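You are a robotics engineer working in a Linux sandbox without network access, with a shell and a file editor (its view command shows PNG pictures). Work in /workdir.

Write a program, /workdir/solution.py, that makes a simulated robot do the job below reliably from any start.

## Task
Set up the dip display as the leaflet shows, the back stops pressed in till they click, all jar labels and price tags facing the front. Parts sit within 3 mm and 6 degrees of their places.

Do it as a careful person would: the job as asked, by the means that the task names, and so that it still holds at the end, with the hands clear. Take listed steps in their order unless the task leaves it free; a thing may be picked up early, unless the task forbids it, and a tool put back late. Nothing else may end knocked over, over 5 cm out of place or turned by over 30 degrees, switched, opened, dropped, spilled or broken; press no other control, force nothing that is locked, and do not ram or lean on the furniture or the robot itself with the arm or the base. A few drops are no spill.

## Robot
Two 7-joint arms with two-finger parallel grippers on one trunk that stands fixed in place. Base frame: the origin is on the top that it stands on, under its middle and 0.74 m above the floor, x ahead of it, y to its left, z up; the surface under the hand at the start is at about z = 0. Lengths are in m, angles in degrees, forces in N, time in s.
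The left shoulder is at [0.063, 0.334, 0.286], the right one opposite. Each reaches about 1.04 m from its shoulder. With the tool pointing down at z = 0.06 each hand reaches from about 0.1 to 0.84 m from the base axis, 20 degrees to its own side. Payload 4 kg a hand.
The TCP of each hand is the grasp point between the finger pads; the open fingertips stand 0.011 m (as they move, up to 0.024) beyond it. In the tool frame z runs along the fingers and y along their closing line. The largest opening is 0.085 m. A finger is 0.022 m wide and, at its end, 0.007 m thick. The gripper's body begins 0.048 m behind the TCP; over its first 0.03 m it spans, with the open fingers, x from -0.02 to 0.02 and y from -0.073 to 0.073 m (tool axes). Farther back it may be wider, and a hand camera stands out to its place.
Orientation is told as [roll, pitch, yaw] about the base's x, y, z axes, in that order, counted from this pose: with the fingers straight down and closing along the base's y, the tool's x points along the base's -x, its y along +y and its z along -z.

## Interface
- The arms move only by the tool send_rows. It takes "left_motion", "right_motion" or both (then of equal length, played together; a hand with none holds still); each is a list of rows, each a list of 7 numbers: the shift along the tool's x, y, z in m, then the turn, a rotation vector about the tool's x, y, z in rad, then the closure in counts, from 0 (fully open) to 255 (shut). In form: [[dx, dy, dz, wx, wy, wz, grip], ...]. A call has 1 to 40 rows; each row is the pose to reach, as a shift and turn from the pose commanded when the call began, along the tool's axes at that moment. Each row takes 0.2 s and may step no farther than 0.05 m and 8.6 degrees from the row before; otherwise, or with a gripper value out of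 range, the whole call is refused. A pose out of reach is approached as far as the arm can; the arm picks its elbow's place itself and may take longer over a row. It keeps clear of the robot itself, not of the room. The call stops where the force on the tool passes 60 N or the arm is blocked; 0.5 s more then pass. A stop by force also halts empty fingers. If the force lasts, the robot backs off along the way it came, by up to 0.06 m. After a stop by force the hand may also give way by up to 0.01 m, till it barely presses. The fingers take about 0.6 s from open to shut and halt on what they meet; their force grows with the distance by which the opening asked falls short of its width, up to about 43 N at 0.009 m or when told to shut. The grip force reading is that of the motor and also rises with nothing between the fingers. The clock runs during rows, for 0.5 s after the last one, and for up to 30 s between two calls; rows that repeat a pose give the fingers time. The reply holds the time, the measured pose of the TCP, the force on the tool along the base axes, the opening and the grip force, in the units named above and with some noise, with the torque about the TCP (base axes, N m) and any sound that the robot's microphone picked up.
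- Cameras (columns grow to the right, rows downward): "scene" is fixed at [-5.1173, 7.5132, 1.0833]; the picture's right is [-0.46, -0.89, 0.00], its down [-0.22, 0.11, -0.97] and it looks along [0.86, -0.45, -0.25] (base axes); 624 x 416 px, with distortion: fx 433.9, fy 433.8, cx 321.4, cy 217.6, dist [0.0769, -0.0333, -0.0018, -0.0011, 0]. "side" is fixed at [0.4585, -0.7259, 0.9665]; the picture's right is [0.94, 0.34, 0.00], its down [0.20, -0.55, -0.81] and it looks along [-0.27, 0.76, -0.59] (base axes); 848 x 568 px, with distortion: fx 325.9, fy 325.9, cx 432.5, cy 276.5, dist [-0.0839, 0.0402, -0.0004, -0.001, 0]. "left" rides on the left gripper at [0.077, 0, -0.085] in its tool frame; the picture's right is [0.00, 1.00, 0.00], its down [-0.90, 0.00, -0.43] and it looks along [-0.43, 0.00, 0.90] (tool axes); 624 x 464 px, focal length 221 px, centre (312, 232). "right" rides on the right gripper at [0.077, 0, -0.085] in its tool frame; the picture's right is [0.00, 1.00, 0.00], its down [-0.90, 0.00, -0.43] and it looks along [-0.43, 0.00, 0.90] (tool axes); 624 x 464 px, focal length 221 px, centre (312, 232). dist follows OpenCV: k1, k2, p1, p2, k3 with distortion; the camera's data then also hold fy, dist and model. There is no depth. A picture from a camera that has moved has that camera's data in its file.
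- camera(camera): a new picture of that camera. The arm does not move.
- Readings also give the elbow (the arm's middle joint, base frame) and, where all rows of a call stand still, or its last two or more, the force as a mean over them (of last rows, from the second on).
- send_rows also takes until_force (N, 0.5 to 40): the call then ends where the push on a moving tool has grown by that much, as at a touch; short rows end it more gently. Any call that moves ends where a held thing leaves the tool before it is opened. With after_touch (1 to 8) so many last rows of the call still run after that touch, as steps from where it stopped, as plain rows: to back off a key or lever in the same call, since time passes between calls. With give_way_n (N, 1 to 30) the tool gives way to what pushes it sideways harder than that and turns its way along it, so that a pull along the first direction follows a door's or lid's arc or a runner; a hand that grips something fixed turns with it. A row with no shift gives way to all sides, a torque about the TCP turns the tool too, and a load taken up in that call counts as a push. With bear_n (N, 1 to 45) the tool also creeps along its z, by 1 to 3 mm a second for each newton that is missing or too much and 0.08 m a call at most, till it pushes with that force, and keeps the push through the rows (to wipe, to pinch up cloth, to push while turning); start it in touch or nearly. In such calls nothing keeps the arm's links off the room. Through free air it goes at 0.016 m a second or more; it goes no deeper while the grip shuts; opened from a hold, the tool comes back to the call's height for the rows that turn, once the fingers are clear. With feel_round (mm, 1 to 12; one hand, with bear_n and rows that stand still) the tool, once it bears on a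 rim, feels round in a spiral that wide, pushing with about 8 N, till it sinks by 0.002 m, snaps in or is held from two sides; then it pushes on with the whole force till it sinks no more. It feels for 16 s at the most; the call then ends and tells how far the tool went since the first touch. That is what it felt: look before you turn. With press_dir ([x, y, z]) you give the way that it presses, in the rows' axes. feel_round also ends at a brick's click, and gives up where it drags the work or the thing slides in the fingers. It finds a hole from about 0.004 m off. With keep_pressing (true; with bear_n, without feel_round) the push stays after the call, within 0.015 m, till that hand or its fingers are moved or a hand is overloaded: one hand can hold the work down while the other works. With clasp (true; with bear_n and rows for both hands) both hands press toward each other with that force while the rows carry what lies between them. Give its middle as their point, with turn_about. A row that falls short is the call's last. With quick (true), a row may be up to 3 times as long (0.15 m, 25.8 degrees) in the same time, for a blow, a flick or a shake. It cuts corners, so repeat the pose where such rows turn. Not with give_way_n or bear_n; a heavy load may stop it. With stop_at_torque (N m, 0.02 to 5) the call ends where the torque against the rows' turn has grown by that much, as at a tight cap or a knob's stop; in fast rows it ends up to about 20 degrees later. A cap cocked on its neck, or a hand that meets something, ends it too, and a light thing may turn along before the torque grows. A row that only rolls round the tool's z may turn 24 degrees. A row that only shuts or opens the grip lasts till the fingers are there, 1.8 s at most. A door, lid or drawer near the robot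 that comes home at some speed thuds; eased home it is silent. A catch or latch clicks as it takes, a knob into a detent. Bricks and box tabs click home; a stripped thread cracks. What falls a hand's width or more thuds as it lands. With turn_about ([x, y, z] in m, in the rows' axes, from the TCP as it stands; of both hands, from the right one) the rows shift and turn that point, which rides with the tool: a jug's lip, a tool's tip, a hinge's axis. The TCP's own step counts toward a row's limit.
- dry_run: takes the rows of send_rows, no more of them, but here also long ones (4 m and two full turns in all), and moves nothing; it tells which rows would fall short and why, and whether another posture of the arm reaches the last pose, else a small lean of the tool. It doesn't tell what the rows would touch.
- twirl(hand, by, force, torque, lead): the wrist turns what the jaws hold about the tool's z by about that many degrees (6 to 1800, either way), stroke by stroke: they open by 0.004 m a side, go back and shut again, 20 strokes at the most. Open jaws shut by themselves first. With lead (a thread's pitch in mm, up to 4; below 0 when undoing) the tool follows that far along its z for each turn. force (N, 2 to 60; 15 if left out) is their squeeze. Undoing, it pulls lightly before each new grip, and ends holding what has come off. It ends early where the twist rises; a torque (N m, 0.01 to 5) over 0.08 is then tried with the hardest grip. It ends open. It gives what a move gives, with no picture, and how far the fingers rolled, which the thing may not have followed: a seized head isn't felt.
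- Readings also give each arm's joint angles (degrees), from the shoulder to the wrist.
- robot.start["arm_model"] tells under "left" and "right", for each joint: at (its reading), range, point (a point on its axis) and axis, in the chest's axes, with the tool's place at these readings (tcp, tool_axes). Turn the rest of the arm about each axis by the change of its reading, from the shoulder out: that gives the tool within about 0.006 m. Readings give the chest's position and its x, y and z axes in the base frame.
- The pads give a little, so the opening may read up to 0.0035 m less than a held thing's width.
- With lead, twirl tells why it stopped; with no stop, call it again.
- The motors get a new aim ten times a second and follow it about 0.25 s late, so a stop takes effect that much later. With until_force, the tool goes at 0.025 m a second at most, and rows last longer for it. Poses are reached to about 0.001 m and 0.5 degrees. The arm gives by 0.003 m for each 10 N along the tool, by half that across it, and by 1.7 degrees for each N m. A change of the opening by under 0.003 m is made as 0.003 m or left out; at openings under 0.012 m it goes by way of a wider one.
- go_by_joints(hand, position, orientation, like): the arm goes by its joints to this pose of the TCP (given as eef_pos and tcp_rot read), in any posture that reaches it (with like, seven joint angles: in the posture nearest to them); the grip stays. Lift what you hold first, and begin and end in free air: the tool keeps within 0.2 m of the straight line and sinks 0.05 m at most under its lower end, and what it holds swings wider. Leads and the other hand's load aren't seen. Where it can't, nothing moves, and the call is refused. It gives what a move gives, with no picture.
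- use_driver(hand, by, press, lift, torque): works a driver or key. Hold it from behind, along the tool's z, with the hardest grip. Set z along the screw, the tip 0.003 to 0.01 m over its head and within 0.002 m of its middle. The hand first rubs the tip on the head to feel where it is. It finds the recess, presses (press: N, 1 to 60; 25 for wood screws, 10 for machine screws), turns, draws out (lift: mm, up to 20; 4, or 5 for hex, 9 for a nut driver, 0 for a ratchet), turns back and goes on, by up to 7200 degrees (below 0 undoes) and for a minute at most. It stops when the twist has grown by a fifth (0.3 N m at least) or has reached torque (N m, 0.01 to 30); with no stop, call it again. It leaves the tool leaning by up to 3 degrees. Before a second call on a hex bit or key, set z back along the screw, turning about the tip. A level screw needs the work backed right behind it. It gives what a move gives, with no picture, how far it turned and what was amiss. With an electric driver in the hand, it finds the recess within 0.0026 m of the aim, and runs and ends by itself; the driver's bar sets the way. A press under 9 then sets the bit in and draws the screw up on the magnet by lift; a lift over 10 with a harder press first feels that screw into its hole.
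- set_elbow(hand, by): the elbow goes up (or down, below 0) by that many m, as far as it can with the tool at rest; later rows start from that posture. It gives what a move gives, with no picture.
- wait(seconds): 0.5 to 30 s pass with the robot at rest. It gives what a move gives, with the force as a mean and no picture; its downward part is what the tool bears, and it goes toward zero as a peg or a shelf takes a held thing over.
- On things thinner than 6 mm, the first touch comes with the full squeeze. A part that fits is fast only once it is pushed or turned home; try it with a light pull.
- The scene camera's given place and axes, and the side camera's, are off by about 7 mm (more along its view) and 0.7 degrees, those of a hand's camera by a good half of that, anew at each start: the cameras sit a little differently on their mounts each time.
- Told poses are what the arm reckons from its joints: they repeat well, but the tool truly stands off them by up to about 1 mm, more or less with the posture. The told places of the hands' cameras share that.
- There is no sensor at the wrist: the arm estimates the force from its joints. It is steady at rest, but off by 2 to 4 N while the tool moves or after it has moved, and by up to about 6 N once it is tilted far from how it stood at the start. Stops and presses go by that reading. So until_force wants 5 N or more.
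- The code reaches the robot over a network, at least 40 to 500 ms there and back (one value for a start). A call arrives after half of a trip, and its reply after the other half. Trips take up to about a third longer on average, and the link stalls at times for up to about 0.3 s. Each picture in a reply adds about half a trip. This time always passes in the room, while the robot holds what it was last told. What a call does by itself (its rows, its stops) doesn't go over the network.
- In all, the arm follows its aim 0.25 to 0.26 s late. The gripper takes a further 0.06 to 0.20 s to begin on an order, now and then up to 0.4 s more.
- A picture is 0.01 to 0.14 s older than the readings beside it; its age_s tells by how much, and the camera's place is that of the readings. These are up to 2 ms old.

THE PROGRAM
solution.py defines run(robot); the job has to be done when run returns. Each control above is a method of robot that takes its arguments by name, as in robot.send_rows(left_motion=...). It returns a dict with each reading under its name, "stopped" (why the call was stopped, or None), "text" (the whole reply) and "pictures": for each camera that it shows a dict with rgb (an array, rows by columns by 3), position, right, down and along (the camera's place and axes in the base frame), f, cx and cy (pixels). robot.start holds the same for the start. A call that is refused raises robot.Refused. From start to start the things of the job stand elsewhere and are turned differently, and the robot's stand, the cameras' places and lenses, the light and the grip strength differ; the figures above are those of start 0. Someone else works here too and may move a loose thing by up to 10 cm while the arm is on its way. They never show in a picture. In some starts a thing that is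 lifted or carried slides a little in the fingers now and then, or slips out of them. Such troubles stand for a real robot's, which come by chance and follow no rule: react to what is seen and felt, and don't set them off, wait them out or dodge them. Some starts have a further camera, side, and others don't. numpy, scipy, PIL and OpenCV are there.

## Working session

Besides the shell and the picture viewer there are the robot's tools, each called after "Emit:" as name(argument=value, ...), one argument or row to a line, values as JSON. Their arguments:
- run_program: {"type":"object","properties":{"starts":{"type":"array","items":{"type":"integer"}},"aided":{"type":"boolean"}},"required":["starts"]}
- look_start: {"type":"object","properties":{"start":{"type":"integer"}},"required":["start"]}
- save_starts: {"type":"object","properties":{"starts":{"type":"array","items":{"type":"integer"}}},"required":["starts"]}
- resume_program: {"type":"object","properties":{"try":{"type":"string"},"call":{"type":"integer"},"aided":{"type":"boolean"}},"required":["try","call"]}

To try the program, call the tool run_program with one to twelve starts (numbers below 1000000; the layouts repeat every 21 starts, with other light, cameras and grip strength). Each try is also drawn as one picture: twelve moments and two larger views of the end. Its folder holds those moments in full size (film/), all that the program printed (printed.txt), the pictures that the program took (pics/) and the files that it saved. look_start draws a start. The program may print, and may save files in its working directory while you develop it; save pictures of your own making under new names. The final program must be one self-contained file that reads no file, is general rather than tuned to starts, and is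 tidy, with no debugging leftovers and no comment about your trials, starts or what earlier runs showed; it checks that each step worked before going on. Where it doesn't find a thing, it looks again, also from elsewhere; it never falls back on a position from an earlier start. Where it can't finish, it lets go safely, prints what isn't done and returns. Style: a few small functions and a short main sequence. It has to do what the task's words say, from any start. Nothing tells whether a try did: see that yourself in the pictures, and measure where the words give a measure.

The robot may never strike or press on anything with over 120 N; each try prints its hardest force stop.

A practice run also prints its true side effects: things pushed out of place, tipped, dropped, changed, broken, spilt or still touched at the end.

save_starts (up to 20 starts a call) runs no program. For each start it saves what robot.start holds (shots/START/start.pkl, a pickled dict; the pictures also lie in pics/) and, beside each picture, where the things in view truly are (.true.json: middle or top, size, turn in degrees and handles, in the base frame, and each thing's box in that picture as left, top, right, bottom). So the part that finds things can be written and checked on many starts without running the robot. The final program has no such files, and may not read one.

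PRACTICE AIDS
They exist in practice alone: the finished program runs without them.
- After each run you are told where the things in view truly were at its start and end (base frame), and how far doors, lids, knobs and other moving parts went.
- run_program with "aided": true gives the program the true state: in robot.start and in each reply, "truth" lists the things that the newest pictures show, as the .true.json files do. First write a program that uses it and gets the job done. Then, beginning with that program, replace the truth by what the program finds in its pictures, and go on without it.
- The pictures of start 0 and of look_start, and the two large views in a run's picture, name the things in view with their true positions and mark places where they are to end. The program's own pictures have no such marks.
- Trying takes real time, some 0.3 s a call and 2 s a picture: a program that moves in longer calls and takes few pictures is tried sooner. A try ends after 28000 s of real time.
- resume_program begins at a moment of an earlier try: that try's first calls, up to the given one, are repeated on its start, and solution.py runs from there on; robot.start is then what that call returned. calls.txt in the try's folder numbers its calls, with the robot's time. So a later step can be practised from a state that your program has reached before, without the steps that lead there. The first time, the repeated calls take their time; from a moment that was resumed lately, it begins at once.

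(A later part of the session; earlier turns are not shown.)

View /workdir/m1.png

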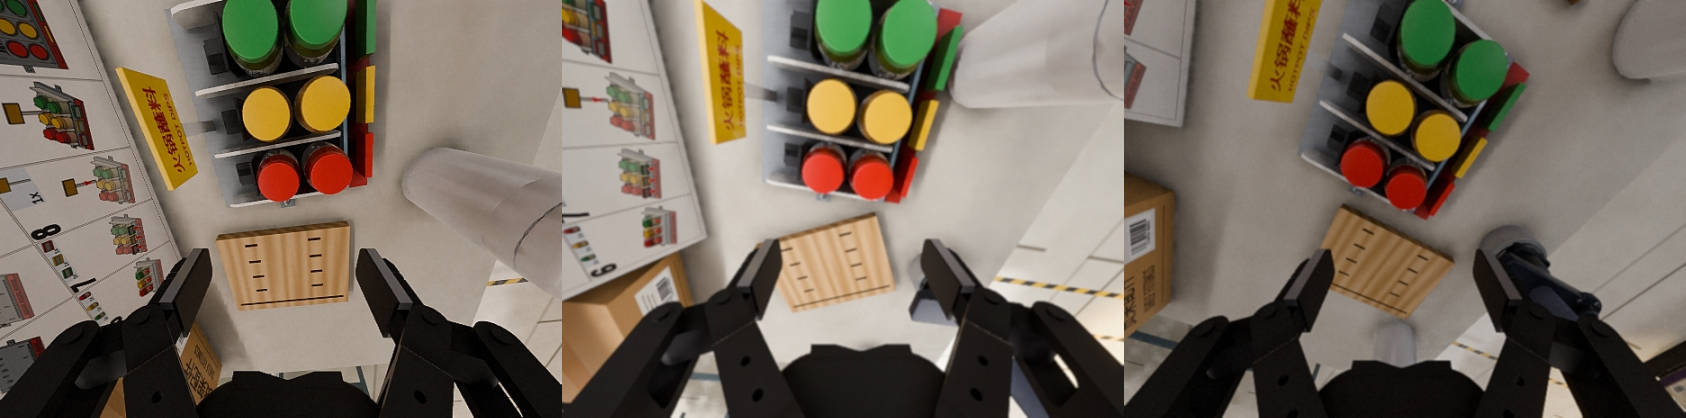

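```bash
cd /workdir && wc -l src/*.py && awk 'length>120{print FILENAME":"FNR":"$0}' src/*.py && cat mk.py && sed -n 1,40p src/a_geom.py
```

```text
  343 src/a_geom.py
  259 src/b_arm.py
  450 src/c_see.py
  227 src/d_plan.py
  157 src/e_room.py
   76 src/e_s_find.py
  390 src/f_work.py
 1902 total
src/a_geom.py:274:        return [pose(-(s.low.min(0) + s.high.max(0) * [1, 1, 0]) * [0.5, 0.5, 1], turn) for s, turn in zip(scenes, turns)]
src/b_arm.py:74:            bodies += [self.held.at(inv(self.pose) @ shifted(self.held.pose, -Z * by)) for by in (0, SLIDE[self.held.kind])]
src/b_arm.py:150:        if not reply['stopped'] and 'out of reach' not in reply['text'] and slack < far < 0.02 and self.force @ self.force > 4 ** 2:
src/b_arm.py:173:        self.attempt(line(self.pose, goal, max(0.005, apart(self.pose, goal)[0] / 39)) or [goal], 0.002, until_force=force)
src/b_arm.py:207:        """A tool pose lifted to a height and drawn away from a near shoulder by a share of that, if things leave room."""
src/b_arm.py:241:        starts = [self.raised(self.pose, high - less, slant, load, things) for less in (0.06, 0.1) for slant in (0, 0.2, 0.5, 1)]
src/b_arm.py:244:        ends = (self.raised(goal, height, slant, load, things) for slant in (0.2, 0.5, 0) for height in (high, 0.25, 0.2))
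src/c_see.py:80:    arm.gain = arm.gain * TINTS['table'] / np.median(seen[np.linalg.norm(logs - logs[crowd.argmax()], axis=1) < 0.08], 0)
src/c_see.py:162:        """Look across each edge for the expected step in colour, with or without a shadow behind it; the nearer the better."""
src/c_see.py:285:    """The same, by degrees, for a part without much colour: the picture is compared once the uneven light is taken out."""
src/c_see.py:300:    """A map of a view: 1 on the strongest patch of a part's tints that lies on a bare top, -1 on the rest of those tops."""
src/c_see.py:333:        total += (window * cv2.fillConvexPoly(np.zeros_like(window), hull - np.int32([left, top]) * 8, 1, shift=3)).sum()
src/c_see.py:353:    """Copies of a thin part, flat on the table or on a holder, round whose outline the colour turns least like its own."""
src/c_see.py:397:    """Find how a camera sits on its hand, and the base's place with that; the share of the base's edges that then fit."""
src/d_plan.py:23:         *[(heading(a), 56, [(0.5, 0, 36), (1.5, 0, 38)], 2, 3) for a in (85, 95)], (Y, 56, [(x, 0, 26) for x in (-2.5, 2.5)], 0.5, 4),
src/d_plan.py:50:        for point, lean, side in itertools.product(points, range(4, 360, 5) if kind == 'tag' else range(0, 360, 10), (-1, 1)):
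src/d_plan.py:105:        rough += [(costs[k], arm, options[k]) for k in np.flatnonzero(costs < limit) if (arm, options[k]) not in room.banned]
src/d_plan.py:122:            for k, (tipped, short) in enumerate(((0, 0), (0, 4), (3, 2), (0, 6.5), (6, 4), (1, 6.5), (-1, 6.5), (-2, 6.5)))]
src/d_plan.py:194:    """The arm, and the tool pose in the part's frame, with which shut fingertips best touch its top; unlike those that failed."""
src/d_plan.py:197:    options = [(cost + arm.idle, arm, top) for arm in room.arms for cost, top in zip(effort(arm, tops) + off_middle, tops)]
src/e_room.py:11:                           - min((angle(camera[:3, 3] - target, v.pose[:3, 3] - target) for v in earlier), default=0) / 15)
src/e_room.py:51:        return next((b for b in self.things if b.kind in SEATS and Scene([b]).distance(seat[None, :3, 3], 0.01) < MM), None)
src/e_room.py:54:        seats = [self.one(holder).pose @ seat.pose for holder in SEATS for seat in SEATS[holder] if seat.kind == part.kind]
src/e_room.py:55:        return [seat for seat in seats if all(apart(seat, b.pose)[0] > 0.02 for b in self.things if b.kind == part.kind)]
src/e_room.py:69:        """The layer that a hand keeps above on its way: loose jars, and all that is still sought, may stand anywhere."""
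src/e_room.py:70:        return Body('jar height' if sum(b.kind in PINCHES for b in self.things) == len(SEATS['base']) else 'unknown', pose())
src/e_room.py:104:        return itertools.islice((t for t in trials if taken.distance(np.array([b.middle for b in t]), 0.01) > 0.002 and (
src/e_room.py:137:                own.append(self.peek(base.pose[:3, 3], 0.28, lambda camera: angle(camera[:3, 3] - base.pose[:3, 3], Z) / 20
src/e_s_find.py:47:                if found.kind != 'jar' and found.upright and any(apart(s, found.pose)[0] < 0.003 for s in self.free_seats(found)):
src/f_work.py:37:    """Find how a jar is turned, with so many looks at where an end of its label is likely to be; whether that did it."""
src/f_work.py:56:    """Fingertips that are just above the top on which a part lies go on till they touch it, to get all of a thin edge."""
src/f_work.py:259:    """The move for a fallen part; or, if its neighbours leave no room for the fingers, one that takes a neighbour away."""
src/f_work.py:277:    spares = sorted((b for b in room.others(fallen) if str(b) == str(seat) and not b.seat), key=lambda b: apart(b.pose, goal)[0])
src/f_work.py:311:        room.banned |= {(arm, g) for g in grasps(part.kind) if g.width == grasp.width and apart(g.pose, grasp.pose)[1] < 12}
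# usage: mk.py tail.py  -> solution.py = sources + tail
import sys,glob
src=''.join(open(f).read() for f in sorted(glob.glob('/workdir/src/[a-y]_*.py')))
open('/workdir/solution.py','w').write(src+''.join('\n\n'+open(f).read() for f in sys.argv[1:]))
import collections
import contextlib
import functools
import itertools

import cv2
import numpy as np
from scipy.ndimage import maximum_filter
from scipy.optimize import least_squares, minimize
from scipy.spatial import ConvexHull
from scipy.spatial.transform import Rotation

MM = 0.001
X, Y, Z = np.eye(3)
inv = np.linalg.inv


class Trouble(Exception):
    """A step did not work."""


class Lost(Trouble):
    """A part is not where it was believed to be."""

    def __init__(self, part, how):
        super().__init__(f'the {part} {how}')
        self.part = part


# ---------------------------------------------------------------- poses

def pose(place=(0, 0, 0), turn=(0, 0, 0)):
    """4 x 4 pose from a place and a rotation matrix, or a rotation vector in degrees."""
    out = np.eye(4)
    out[:3, :3] = turn if np.ndim(turn) == 2 else cv2.Rodrigues(np.radians(np.array(turn, float)))[0]
    out[:3, 3] = place
    return out


def apply(a, points):
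```

```bash
cd /workdir && cat src/a_geom.py src/b_arm.py | sed -n 40,400p
```

```text
def apply(a, points):
    return np.asarray(points) @ a[:3, :3].T + a[:3, 3]


def shifted(a, by):
    return pose(a[:3, 3] + by, a[:3, :3])


def twist(a):
    """Shift and rotation vector (rad) of a pose."""
    return np.r_[a[:3, 3], cv2.Rodrigues(a[:3, :3].copy())[0].ravel()]


def untwist(six):
    return pose(six[:3], np.degrees(six[3:]))


def at_mm(x, y, z, yaw=0):
    return pose(np.array([x, y, z]) * MM, Z * yaw)


def apart(a, b):
    """Distance and angle (degrees) between two poses."""
    six = twist(inv(a) @ b)
    return np.linalg.norm(six[:3]), np.degrees(np.linalg.norm(six[3:]))


def unit(v):
    return v / np.linalg.norm(v, axis=-1, keepdims=True)


def heading(degrees):
    return np.array([np.cos(np.radians(degrees)), np.sin(np.radians(degrees)), 0])


def angle(a, b):
    return np.degrees(np.arccos(max(-1, min(1, a @ b / np.sqrt((a @ a) * (b @ b))))))


def frame(place, z, y):
    """The pose with this z axis and its y axis as near to `y` as can be."""
    z = unit(z)
    x = unit(np.cross(y, z))
    return pose(place, np.stack([x, np.cross(z, x), z], 1))


def yaw_of(a):
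    return np.degrees(np.arctan2(a[1, 0], a[0, 0]))


# ---------------------------------------------------------------- shapes (mm; x to the back, z up)

TINTS = dict(table=(186, 178, 166), grey=(150, 157, 164), hole=(25, 25, 25), wood=(182, 138, 84),
             white=(222, 218, 212), black=(48, 46, 46), blue=(160, 180, 192), rail=(190, 50, 42), groove=(70, 10, 8),
             red=(205, 58, 48), yellow=(222, 176, 70), green=(72, 150, 84), label=(215, 200, 175))
FILLINGS = dict(red=(110, 30, 22), yellow=(165, 115, 55), green=(60, 72, 28))
LANES = dict(red=68, yellow=0, green=-68)


class Solid:
    """A convex piece: its planes and points along its edges. One without a tint only blocks the view."""

    def __init__(self, corners, tint=None, spacing=4):
        corners = np.array(corners, float) * MM
        self.crisp = isinstance(tint, str) and tint != 'table'
        hull = ConvexHull(corners)
        _, first, face = np.unique(hull.equations.round(6) + 0.0, axis=0, return_index=True, return_inverse=True)
        self.planes = hull.equations[first]
        self.tint = np.array(TINTS.get(tint, tint) if tint else [np.nan] * 3, float)
        self.corners = corners[hull.vertices]
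        points, along, faces = [], [], []
        for i, k in itertools.product(range(len(face)), range(3)):
            if face[i] < face[hull.neighbors[i, k]]:
                a, b = corners[np.delete(hull.simplices[i], k)]
                n = max(2, round(np.linalg.norm(b - a) / MM / spacing))
                points += [a + (b - a) * (j + 0.5) / n for j in range(n)]
                along += [unit(b - a)] * n
                faces += [(face[i], face[hull.neighbors[i, k]])] * n
        self.points, self.along, self.faces = np.array(points), np.array(along), np.array(faces)


def span(size):
    return (-size, size) if np.isscalar(size) else size


def box(x, y, z, tint=None, spacing=4):
    """A box over three ranges; a single number stands for plus and minus that."""
    return Solid(list(itertools.product(span(x), span(y), span(z))), tint, spacing)


def slab(outline, half, tint):
    """An outline in x and z, as thick as 2 * half along y."""
    return Solid([(x, y, z) for x, z in outline for y in (-half, half)], tint)


def turned(profile, tint=None, sides=24, spacing=4):
    """A round solid from (radius, z) pairs."""
    return Solid([heading(360 * k / sides) * r + Z * z for r, z in profile for k in range(sides)], tint, spacing)


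def slot(x, y, top, dx, dy, tint='hole'):
    return box((x - dx, x + dx), (y - dy, y + dy), (top - 0.5, top + 0.02), tint, 3)


@functools.cache
def shape(kind, colour=None):
    if kind == 'divider':
        outline = [(s * x, z) for s in (-1, 1) for x, z in ((80, 12), (80, 38), (76, 48), (66, 52))]
        return [slab(outline, 2, 'white')] + [box((x - 10, x + 10), 2, (0, 12), 'white') for x in (-55, 55)]
    if kind == 'stop':
        return [box((-16, -13), 21.8, (12, 62), 'black', 3), box((-13, 15.5), 14, (12, 17), 'black', 3),
                slab([(-13, 17), (14, 17), (2, 56), (-13, 56)], 6, 'black'), box(8, 5, (0, 12), 'black', 3)]
    if kind == 'fence':
        return [box(2, 104, (0, 34), 'blue')]
    if kind == 'tag':
        return [box(4.5, 28, (0, 42), colour, 3), box((-4.6, -4.5), 24.5, (14, 36), 'white', 3)]
    if kind == 'flag':
        return [box(2, 40, (105, 155), 'yellow'), box(2.3, 6, (0, 105), 'white')]
    if kind == 'jar':
        return [turned([(23, 60), (23, 74)], colour),
                turned([(25, 0), (27, 3), (27, 50), (21, 60)], FILLINGS[colour])]
    if kind == 'base':
        return ([box(96, 120, (0, 20), 'grey', 6), box((-125, -96), 120, (0, 15), 'rail', 6),
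                 slot(-87, 0, 20, 2.2, 104.2), slot(80, 0, 20, 2.6, 6.1)]
                + [slot(x, y, 20, 10.2, 2.2) for x in (-55, 55) for y in (-102, -34, 34, 102)]
                + [slot(47, y, 20, 8.2, 5.2) for y in (-68, 0, 68)]
                + [slot(-114, y, 15, 4.9, 28.4, 'groove') for y in (-68, 0, 68)]
                + [box(12, y, (0, 5)) for y in ((120, 142), (-142, -120))])
    if kind == 'rack':
        return ([box(115, 90, (0, 20), 'wood', 6), slot(0, 72, 20, 104.4, 2.3)]
                + [slot(x, y, 20, 10.7, 2.3) for x in (-55, 55) for y in (-72, -36, 0, 36)])
    if kind == 'board':
        return ([box(56, 130, (0, 18), 'wood', 6)]
                + [slot(x, y, 18, *half) for x, half in ((-35, (5.1, 28.8)), (30, (8.7, 5.7))) for y in (85, 10, -65)])
    if kind == 'table':
        return [box((-380, 460), 645, (-30, 0), 'table', 500)]
    if kind == 'backdrop':
        leaflet = [(200, 0), (460, 0), (460, 290), (335, 290)]
        return [box((245, 460), 900, (0, 135), 'table', 500), box((450, 500), 900, (0, 900), 'table', 500),
                Solid([(x, y, z) for x, z in leaflet for y in (-260, 260)], 'table', 500)]
    if kind == 'unknown':
        return [box(900, 1200, (0, 165), None, 900)]
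    if kind == 'jar height':
        return [box(900, 1200, (0, 74), None, 900)]
    if kind == 'trunk':
        mast = [(x + a, b, z) for x, z in ((0, 0), (-170, 800)) for a in (-40, 30) for b in (-25, 25)]
        return [turned([(58, 0), (58, 50)], None, 12, 20), Solid(mast, None, 20)]
    if kind == 'column':
        return [turned([(radius, low), (radius, 55)], None, 36, 60) for radius, low in ((58, -286), (62, -60))]
    if kind == 'link':
        return [turned([(50, -40), (50, 420)], None, 8, 30)]
    raise KeyError(kind)


def knuckle(gap):
    """Place (y, z in mm) of the joint behind a finger pad at this opening."""
    y = gap / MM / 2 + 7.5
    return y, np.sqrt(57.5 ** 2 - (y - 13.2) ** 2) - 77.3


def tip(gap):
    """How far the fingertips stand beyond the TCP."""
    return (knuckle(gap)[1] + 44.5) * MM


@functools.cache
def gripper(gap_mm):
    """The gripper's solids in the tool frame, the two pads first."""
    y, z = knuckle(gap_mm * MM)
    swing = np.arctan2(37, 44) - np.arctan2(y - 13.2, z + 77.3) - np.arctan2(6.1, 31.5)
    crank = 30.6 + 32.1 * np.cos(swing), 32.1 * np.sin(swing) - 83.3

    def link(side, *joints):
        return Solid([(s * half, side * (a + r * np.cos(t)), b + r * np.sin(t)) for (a, b), r, half in joints
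                      for s in (-1, 1) for t in np.arange(8) * np.pi / 4])

    def block(side, half, ys, zs):
        return box(half, sorted(side * (y + v) for v in ys), [z + v for v in zs])

    solids = [block(s, 11, (-7.5, -1), (7, 44.5)) for s in (-1, 1)]
    for s in (-1, 1):
        solids += [block(s, 7.5, (-1, 5.5), (0, 38.5)),
                   link(s, ((y, z), 6, 13.5), ((y + 18, z - 6.5), 6, 13.5)),
                   link(s, ((y + 18, z - 6.5), 6, 13.5), (crank, 7, 13.5)),
                   link(s, ((y, z), 6, 14.5), ((13.2, -77.3), 7, 19.5)),
                   link(s, (crank, 7, 13.5), ((30.6, -83.3), 9, 13.5))]
    palm = [(a * x, b * v, w) for x, v, w in ((12, 20, -48), (30, 42, -80), (38, 42, -105), (38, 42, -142))
            for a in (-1, 1) for b in (-1, 1)]
    return solids + [Solid(palm, spacing=8), box((-54, -30), 20, (-128, -84), spacing=8),
                     box((30, 80), 42, (-185, -135), spacing=10), turned([(46, -310), (42, -142)], None, 8, 15),
                     Solid([(x, v, w) for x, w in ((40, -130), (40, -110), (62, -90), (88, -79), (99, -102), (80, -122))
                            for v in (-22, 22)], spacing=8)]


class Body:
    """A thing in the room: its solids, where it is believed to be, and the holder that it stands in."""

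    def __init__(self, kind, where, colour=None, solids=None):
        self.kind, self.pose, self.colour = kind, where, colour
        self.solids = solids or shape(kind, colour)
        self.holder = self.seat = None
        self.label = np.zeros((5, 360))

    def __str__(self):
        return f'{self.colour} {self.kind}' if self.colour else self.kind

    def at(self, where):
        return Body(self.kind, where, self.colour, self.solids)

    def plain(self):
        """A copy of it without its white label or pole."""
        return Body(self.kind, self.pose, self.colour, self.solids[:1] if self.kind in ('tag', 'flag') else self.solids)

    def moved(self, shift, turn=(0, 0, 0)):
        """A copy of it, shifted and turned about its middle."""
        return self.at(pose(self.middle + shift, turn) @ shifted(self.pose, -self.middle))

    @property
    def upright(self):
        return self.pose[2, 2] > 0.99

    @property
    def size(self):
        return np.ptp(np.vstack([solid.corners for solid in self.solids]), axis=0)

    @property
    def middle(self):
        corners = np.vstack([solid.corners for solid in self.solids])
        return apply(self.pose, (corners.min(0) + corners.max(0)) / 2)

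    def rests(self):
        """The ways in which it can stand or lie on a level top, about the origin; upright first."""
        turns = (Z * 0, Y * 90, X * 180) + (() if self.kind == 'jar' else (-Y * 90, X * 90, -X * 90))
        scenes = [Scene([self.at(pose(turn=turn))]) for turn in turns]
        return [pose(-(s.low.min(0) + s.high.max(0) * [1, 1, 0]) * [0.5, 0.5, 1], turn) for s, turn in zip(scenes, turns)]


# The leaflet's steps: the parts as they are to sit on the base.
STEPS = [[Body('divider', at_mm(0, y, 8)) for y in (-102, -34, 34, 102)],
         [Body('stop', at_mm(47, y, 8)) for y in LANES.values()],
         [Body('fence', at_mm(-87, 0, 6))],
         [Body('jar', at_mm(1.5, y, 20), colour) for colour, y in LANES.items()],
         [Body('jar', at_mm(-55.5, y, 20), colour) for colour, y in LANES.items()],
         [Body('tag', at_mm(-114, y, 5), colour) for colour, y in LANES.items()],
         [Body('flag', at_mm(80, 0, 6))]]
SEATS = dict(base=sum(STEPS, []),
             rack=[Body('divider', at_mm(0, y, 8)) for y in (-72, -36, 0, 36)] + [Body('fence', at_mm(0, 72, 6, 90))],
             board=[Body('stop', at_mm(30, y, 6)) for y in (85, 10, -65)] + [Body('flag', at_mm(30, -115, 5, 90))]
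             + [Body('tag', at_mm(-35, y, 5), colour) for colour, y in zip(LANES, (85, 10, -65))])


class Scene:
    """The solids of some bodies in the base frame, for clearances and lines of sight."""

    def __init__(self, bodies):
        self.solids = [s for b in bodies for s in b.solids]
        poses = [b.pose for b in bodies for _ in b.solids]
        self.planes = [s.planes @ inv(p) for s, p in zip(self.solids, poses)]
        corners = [apply(p, s.corners) for s, p in zip(self.solids, poses)]
        self.low, self.high = np.array([c.min(0) for c in corners]), np.array([c.max(0) for c in corners])
        self.owners = [b for b in bodies for _ in b.solids]
        self.skin = np.vstack(corners + [apply(p, s.points) for s, p in zip(self.solids, poses)])

    def distance(self, points, most):
        """The least distance of the points from any solid, capped at `most`."""
        near = ((self.low < points.max(0) + most) & (self.high > points.min(0) - most)).all(1)
        for i in np.flatnonzero(near):
            close = points[((points > self.low[i] - most) & (points < self.high[i] + most)).all(1)]
            if len(close):
                most = min(most, (close @ self.planes[i][:, :3].T + self.planes[i][:, 3]).max(1).min())
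            if most < -0.004:
                break
        return most

    def clearance(self, moving, where, most=0.02):
        """The gap between these solids and those of another scene at a pose, capped at `most`."""
        skin = apply(where, moving.skin)
        most = self.distance(skin, most)
        near = self.skin[((self.skin > skin.min(0) - most) & (self.skin < skin.max(0) + most)).all(1)]
        return moving.distance(apply(inv(where), near), most) if len(near) and most > -0.004 else most

    def cast(self, eye, rays, skip=None):
        """For unit rays: distance to the first solid met, its index and its shaded tint."""
        depth, hit, tints = np.full(len(rays), np.inf), np.full(len(rays), -1), np.full((len(rays), 3), np.nan)
        middle, radius = (self.low + self.high) / 2 - eye, np.linalg.norm(self.high - self.low, axis=1) / 2
        within = (rays @ middle.T) ** 2 >= (middle ** 2).sum(1) - radius ** 2
        if skip is not None:
            within[np.arange(len(rays)), skip] = False
        for i in np.flatnonzero(within.any(0)):
            rows, planes = np.flatnonzero(within[:, i]), self.planes[i]
            slope = rays[rows] @ planes[:, :3].T + 1e-12
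            t = -(planes[:, :3] @ eye + planes[:, 3]) / slope
            entry = np.where(slope < 0, t, -np.inf)
            first = entry.max(1)
            met = (first < np.where(slope > 0, t, np.inf).min(1)) & (first > 0.01) & (first < depth[rows])
            rows = rows[met]
            depth[rows], hit[rows] = first[met], i
            tints[rows] = shaded(self.solids[i].tint, planes[entry.argmax(1)[met], :3])
        return depth, hit, tints


def shaded(tint, normals):
    """The light comes from above: faces that look up are the brightest."""
    return tint * (0.72 + 0.28 * normals[..., 2:3])


# ---------------------------------------------------------------- arms

DOWN = np.diag([1., -1, -1])
LENS = frame([0.077, 0, -0.085], np.array([-0.4307, 0, 0.9025]), np.array([-0.9025, 0, -0.4307]))
WIDEST = 0.085
SLIDE = dict(divider=0.03, fence=0.017, stop=0.028, jar=0.013, tag=0.012, flag=0.035)  # till a part leaves the pads


def opening(width):
    """How wide the fingers open round a part."""
    return width + (0.005 if width > 0.055 else 0.010 if width > 0.005 else 0.012)


@functools.cache
def bare_hand(gap_mm):
    return Scene([Body('hand', pose(), solids=gripper(gap_mm))])


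def line(start, goal, step=0.04):
    """Poses along the straight way to a goal, as far apart as rows may be."""
    far, turn = apart(start, goal)
    n = int(np.ceil(max(far / step, turn / 8) - 1e-6))
    return [start @ untwist(twist(inv(start) @ goal) * k / n) for k in range(1, n + 1)]


class Arm:
    """One arm: its readings, what it can reach, and its moves."""

    def __init__(self, robot, name):
        model = robot.start['arm_model'][name]
        points = np.vstack([model['point'], model['tcp']]) + robot.start['chest position']
        self.robot, self.name, self.sense = robot, name, np.sign(model['axis'][0][2])
        self.shoulder = np.r_[points[0, :2], points[1, 2]]
        self.upper, self.fore, self.length = (np.linalg.norm(points[i] - points[i + 2]) for i in (1, 3, 5))
        self.rest = self.unchart([110 * np.sign(self.shoulder[1]), 0.36, 0.34, 0, 0, 0])
        self.mount, self.gain = np.eye(4), np.ones(3, np.float32)
        self.closure, self.clicked = 0, False
        self.held = self.grasp = self.width = None
        self.read(robot.start)

    def read(self, reply):
        turn = Rotation.from_euler('xyz', reply[f'{self.name}_tcp_rot'], degrees=True).as_matrix()
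        self.pose = pose(reply[f'{self.name}_eef_pos'], turn @ np.diag([-1., 1, -1]))
        self.gap, self.joints = reply[f'{self.name}_finger_gap'], reply[f'{self.name}_joint angles']
        self.force, self.elbow = np.array(reply[f'{self.name}_ft_force']), np.array(reply[f'{self.name}_elbow'])
        self.clicked = self.clicked or any(sound in reply['text'] for sound in ('snap', 'click'))
        if self.held:
            self.held.pose = self.pose @ inv(self.grasp)
            if self.gap < 0.4 * self.width or 'left the tool' in reply['text']:
                part, self.held = self.held, None
                self.fingers(opening(self.width))
                raise Lost(part, 'has slipped out of the fingers')
        return reply

    @property
```

```bash
cd /workdir && sed -n 58,260p src/b_arm.py; cat ed.py
```

```text
    def idle(self):
        return apart(self.pose, self.rest)[0] < 0.02

    def wrist(self, tools):
        return tools[..., :3, 3] - self.length * tools[..., :3, 2]

    def bodies(self):
        """The hand and the two long links, as they stand now."""
        links = [Body('link', frame(a, b - a, np.cross(b - a, [0.1, 0.2, 1])))
                 for a, b in ((self.shoulder, self.elbow), (self.elbow, self.wrist(self.pose)))]
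        return [Body('hand', self.pose, solids=gripper(round(self.gap / MM)))] + links

    def load(self, gap):
        """The hand at its opening and another, with what it holds and as far down as that may slide; tool frame."""
        bodies = [Body('hand', pose(), solids=gripper(round(g / MM))) for g in {self.gap, gap} - {None}]
        if self.held:
            bodies += [self.held.at(inv(self.pose) @ shifted(self.held.pose, -Z * by)) for by in (0, SLIDE[self.held.kind])]
        return Scene(bodies)

    def chart(self, tool):
        """A tool pose as the wrist's bearing and distance, the TCP's height, and the tool's lean and spin."""
        out = self.wrist(tool) - self.shoulder
        bearing = np.degrees(np.arctan2(out[1], out[0]))
        local = pose(turn=-Z * bearing) @ tool
        lean = np.cross(-Z, local[:3, 2])
        lean *= angle(-Z, local[:3, 2]) / max(np.linalg.norm(lean), 1e-9)
        return np.array([bearing, np.hypot(*out[:2]), tool[2, 3], *lean[:2], yaw_of(pose(turn=-lean) @ local)])

    def unchart(self, chart):
        bearing, radius, height, lean_x, lean_y, spin = chart
        tool = pose(turn=Z * bearing) @ pose(turn=[lean_x, lean_y, 0]) @ pose(turn=Z * spin) @ pose(turn=DOWN)
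        tool[:3, 3] = self.shoulder + heading(bearing) * radius + self.length * tool[:3, 2]
        tool[2, 3] = height
        return tool

    def posture(self, tools):
        """Joint angles for one tool pose or many, with the elbow up; nan where it is too near or too far."""
        out = self.wrist(tools) - self.shoulder
        far = np.linalg.norm(out, axis=-1)
        far = np.where((far > 0.25) & (far < 0.72), far, np.nan)
        bend = np.arccos((far ** 2 - self.upper ** 2 - self.fore ** 2) / (2 * self.upper * self.fore))
        lift = np.arccos((far ** 2 + self.upper ** 2 - self.fore ** 2) / (2 * self.upper * far))
        bearing, tilt = np.arctan2(out[..., 1], out[..., 0]), np.arccos(out[..., 2] / far) - lift
        forearm = Rotation.from_euler('zy', -np.stack([bearing, np.nan_to_num(tilt + bend)], -1)).as_matrix()
        hand = forearm @ tools[..., :3, :3]
        roll, spin = np.arctan2(hand[..., 1, 2], hand[..., 0, 2]), np.arctan2(-hand[..., 2, 1], hand[..., 2, 0])
        flex = np.arccos(hand[..., 2, 2].clip(-1, 1))
        return np.degrees([self.sense * bearing, tilt, 0 * far, bend, -self.sense * roll, flex, -self.sense * spin])

    def elbow_for(self, tool):
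        bearing, tilt = self.posture(tool)[:2]
        cos, sin, _ = heading(tilt)
        return self.shoulder + self.upper * (sin * heading(self.sense * bearing) + cos * Z)

    def strain(self, tools):
        """How awkward tool poses are: about 0 if easy, inf if out of reach."""
        joints = self.posture(tools)
        bend, roll, flex, spin = np.abs(joints[3:])
        yaw = np.degrees(np.arctan2(tools[..., 1, 0] + tools[..., 0, 1], tools[..., 0, 0] - tools[..., 1, 1]))
        wound = np.abs((yaw - self.sense * joints[0] + 180) % 360 - 180)
        over = np.array([(bend - 125) / 18.7, (42 - bend) / 20, (flex - 95) / 17, (30 - flex) / 30, (roll - 60) / 60,
                         (spin - 125) / 42, (wound - 125) / 42]).clip(0)
        return np.where(over.max(0) <= 1, (over ** 2).sum(0) + (80 - bend).clip(0) / 100, np.inf)

    def links_clear(self, tool, scene):
        """Whether the elbow and the forearm keep off the scene."""
        elbow = self.elbow_for(tool)
        return np.isnan(elbow).any() or scene.distance(np.linspace(elbow, self.wrist(tool), 8), 0.07) > 0.06

    def rows(self, path):
        """Rows along a path; their turns go on past half a turn."""
        rows, turn = [], np.zeros(3)
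        for six in (twist(inv(self.pose) @ p) for p in path):
            turns = six[3:], six[3:] - 2 * np.pi * unit(six[3:] + 1e-12)
            turn = min(turns, key=lambda t: np.linalg.norm(t - turn))
            rows.append([*six[:3].tolist(), *turn.tolist(), self.closure])
        return rows

    def can_follow(self, path):
        reply = self.robot.dry_run(**{f'{self.name}_motion': self.rows(path)})
        return 'fall short' not in reply['text']

    def send(self, path, **options):
        return self.read(self.robot.send_rows(**{f'{self.name}_motion': self.rows(path)}, **options))

    def move(self, goal, step=0.04):
        self.follow(line(self.pose, goal, step))

    def attempt(self, path, slack=0.008, **options):
        """Follow a path as far as the arm can; whether it got through. It doesn't keep pushing on what held it back."""
        reply = self.send(path, **options)
        far, turn = apart(self.pose, path[-1])
        if not reply['stopped'] and 'out of reach' not in reply['text'] and slack < far < 0.02 and self.force @ self.force > 4 ** 2:
            self.nudge((self.pose - path[-1])[:3, 3])
        return not reply['stopped'] and far <= slack and turn <= 3

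    def follow(self, path):
        for first in range(0, len(path), 20):
            if not self.attempt(path[first:first + 20]):
                raise Trouble(f'the {self.name} hand did not get through')

    def settle(self, goal):
        """Move to a goal and take out what the arm falls short."""
        for _ in range(3):
            self.move(goal)
            far, turn = apart(self.pose, goal)
            if far < 0.00025 and turn < 0.2:
                break

    def nudge(self, by):
        """Shift the commanded pose, which differs from the measured one while the tool bears on something."""
        return self.send(line(self.pose, shifted(self.pose, by)) or [self.pose])

    def probe(self, goal, force):
        """Go slowly toward a goal till the tool meets this force; how far short it ended."""
        self.attempt(line(self.pose, goal, max(0.005, apart(self.pose, goal)[0] / 39)) or [goal], 0.002, until_force=force)
        return apart(self.pose, goal)[0]

    def feel(self, reach):
        """Bear down lightly and feel round for a slot, this many mm wide; whether the held part is in one."""
        reply = self.send([self.pose] * 3, bear_n=9, feel_round=reach, press_dir=(-self.pose[2, :3]).tolist())
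        return 'it sank' in (reply['stopped'] or '')

    def fingers(self, gap):
        closure = self.closure if gap is None else int(np.clip(round(255 * (1 - gap / WIDEST)), 0, 255))
        if closure != self.closure:
            self.closure = closure
            self.send([self.pose] * 2)

    def raise_elbow(self):
        """Plans count on the elbow being up, and rows let it wander."""
        sag = self.elbow_for(self.pose)[2] - self.elbow[2]
        if sag > 0.015:
            self.read(self.robot.set_elbow(hand=self.name, by=float(sag)))

    def arc(self, start, goal, bulge):
        """Poses from start to goal round the shoulder, turning the way that the last joint allows."""
        a, b = self.chart(start), self.chart(goal)
        wound = self.sense * (self.joints[6] + self.joints[4] * np.cos(np.radians(self.joints[5])))
        a[5] += 360 * round((wound - a[5]) / 360)

        def poses(n):
            return [self.unchart(a + (b - a) * t + np.eye(6)[1] * bulge * 4 * t * (1 - t))
                    for t in np.linspace(0, 1, n + 1)]

        longest = max(max(apart(p, q) / np.array([0.035, 7])) for p, q in itertools.pairwise(poses(8)))
        return poses(int(8 * longest) + 1)

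    def raised(self, tool, height, slant, load, things):
        """A tool pose lifted to a height and drawn away from a near shoulder by a share of that, if things leave room."""
        away = (tool[:3, 3] - np.abs(self.shoulder) * [1, np.sign(tool[1, 3]), 1]) * [1, 1, 0]
        above = shifted(tool, Z * max(0, height - tool[2, 3]))
        aside = shifted(above, slant * unit(away) * (above - tool)[2, 3])
        if not slant or np.linalg.norm(away) > 0.25:
            return above
        least = things.clearance(load, tool, 0.004) - MM
        return aside if all(things.clearance(load, p, 0.004) > least for p in line(tool, aside, 0.015)) else above

    def travel(self, goal, gap, things, guard, robot):
        """Rise, set the fingers, cross at the least height that clears things, guard and robot, and come down."""
        self.raise_elbow()
        if apart(self.pose, goal)[0] < 0.012 and apart(self.pose, goal)[1] < 5:
            self.move(goal)
            return self.fingers(gap)
        load, things, below, robot = self.load(gap), Scene(things), Scene(things + [guard]), Scene(robot)
        near = min(robot.clearance(load, p, 0.01) for p in (self.pose, goal)) - 0.002
        for bulge, slant in ((0, 0), (0, 0.2), (0, 0.5), (-0.07, 0), (0.07, 0), (0.07, 0.5), (0, 1), (0.07, 1)):
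            for height in min(self.pose[2, 3], goal[2, 3]) + np.r_[0:0.2:0.02, 0.2:0.31:0.05]:
                start, end = (self.raised(p, height, slant, load, things) for p in (self.pose, goal))
                path = self.arc(start, end, bulge)
                if all(below.clearance(load, p) > 0.015 and robot.clearance(load, p, 0.01) > near
                       and self.links_clear(p, below) for p in path):
                    if self.can_follow(path[::len(path) // 30 + 1] + [end, goal]):
                        self.move(start)
                        self.fingers(gap)
                        self.follow(path[1:])
                        return self.descend(goal)
                    break
        return self.swing(goal, gap, load, things)

    def swing(self, goal, gap, load, things):
        """Change the arm's posture high above the table, then come down to the goal."""
        high = 0.36 if self.held else 0.3
        starts = [self.raised(self.pose, high - less, slant, load, things) for less in (0.06, 0.1) for slant in (0, 0.2, 0.5, 1)]
        self.attempt(line(self.pose, next((p for p in starts if self.can_follow([p])), starts[0])) or [self.pose])
        self.fingers(gap)
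        ends = (self.raised(goal, height, slant, load, things) for slant in (0.2, 0.5, 0) for height in (high, 0.25, 0.2))
        for end in (p for p in ends if np.isfinite(self.posture(p)).all()):
            turn = Rotation.from_matrix(end[:3, :3] @ np.diag([-1., 1, -1])).as_euler('xyz', degrees=True)
            with contextlib.suppress(self.robot.Refused):
                self.read(self.robot.go_by_joints(hand=self.name, position=end[:3, 3].tolist(),
                                                  orientation=turn.tolist(), like=self.posture(end).tolist()))
                return self.descend(goal)
        raise Trouble(f'the {self.name} hand finds no way')

    def descend(self, goal):
        """Come down to a goal; slowly among the things, or with a part in hand, which may hang lower than it did."""
        if not self.held and self.pose[2, 3] > max(0.131, goal[2, 3] + MM):
            share = min(1, (self.pose[2, 3] - 0.13) / (self.pose - goal)[2, 3])
            self.move(shifted(goal, (1 - share) * (self.pose - goal)[:3, 3]))
        if self.pose[2, 3] > goal[2, 3] + 0.002 and self.probe(goal, 12) > 0.008 and not self.held:
            raise Trouble(f'something is in the way of the {self.name} hand')
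def sub(f,*pairs):
    s=open(f).read()
    for a,b in zip(pairs[::2],pairs[1::2]):
        assert a in s,(f,a); s=s.replace(a,b)
    open(f,'w').write(s)
def cut(f,a,b,new):
    s=open(f).read(); i=s.index(a); j=s.index(b,i+1) if b else len(s); open(f,'w').write(s[:i]+new+s[j:])
```

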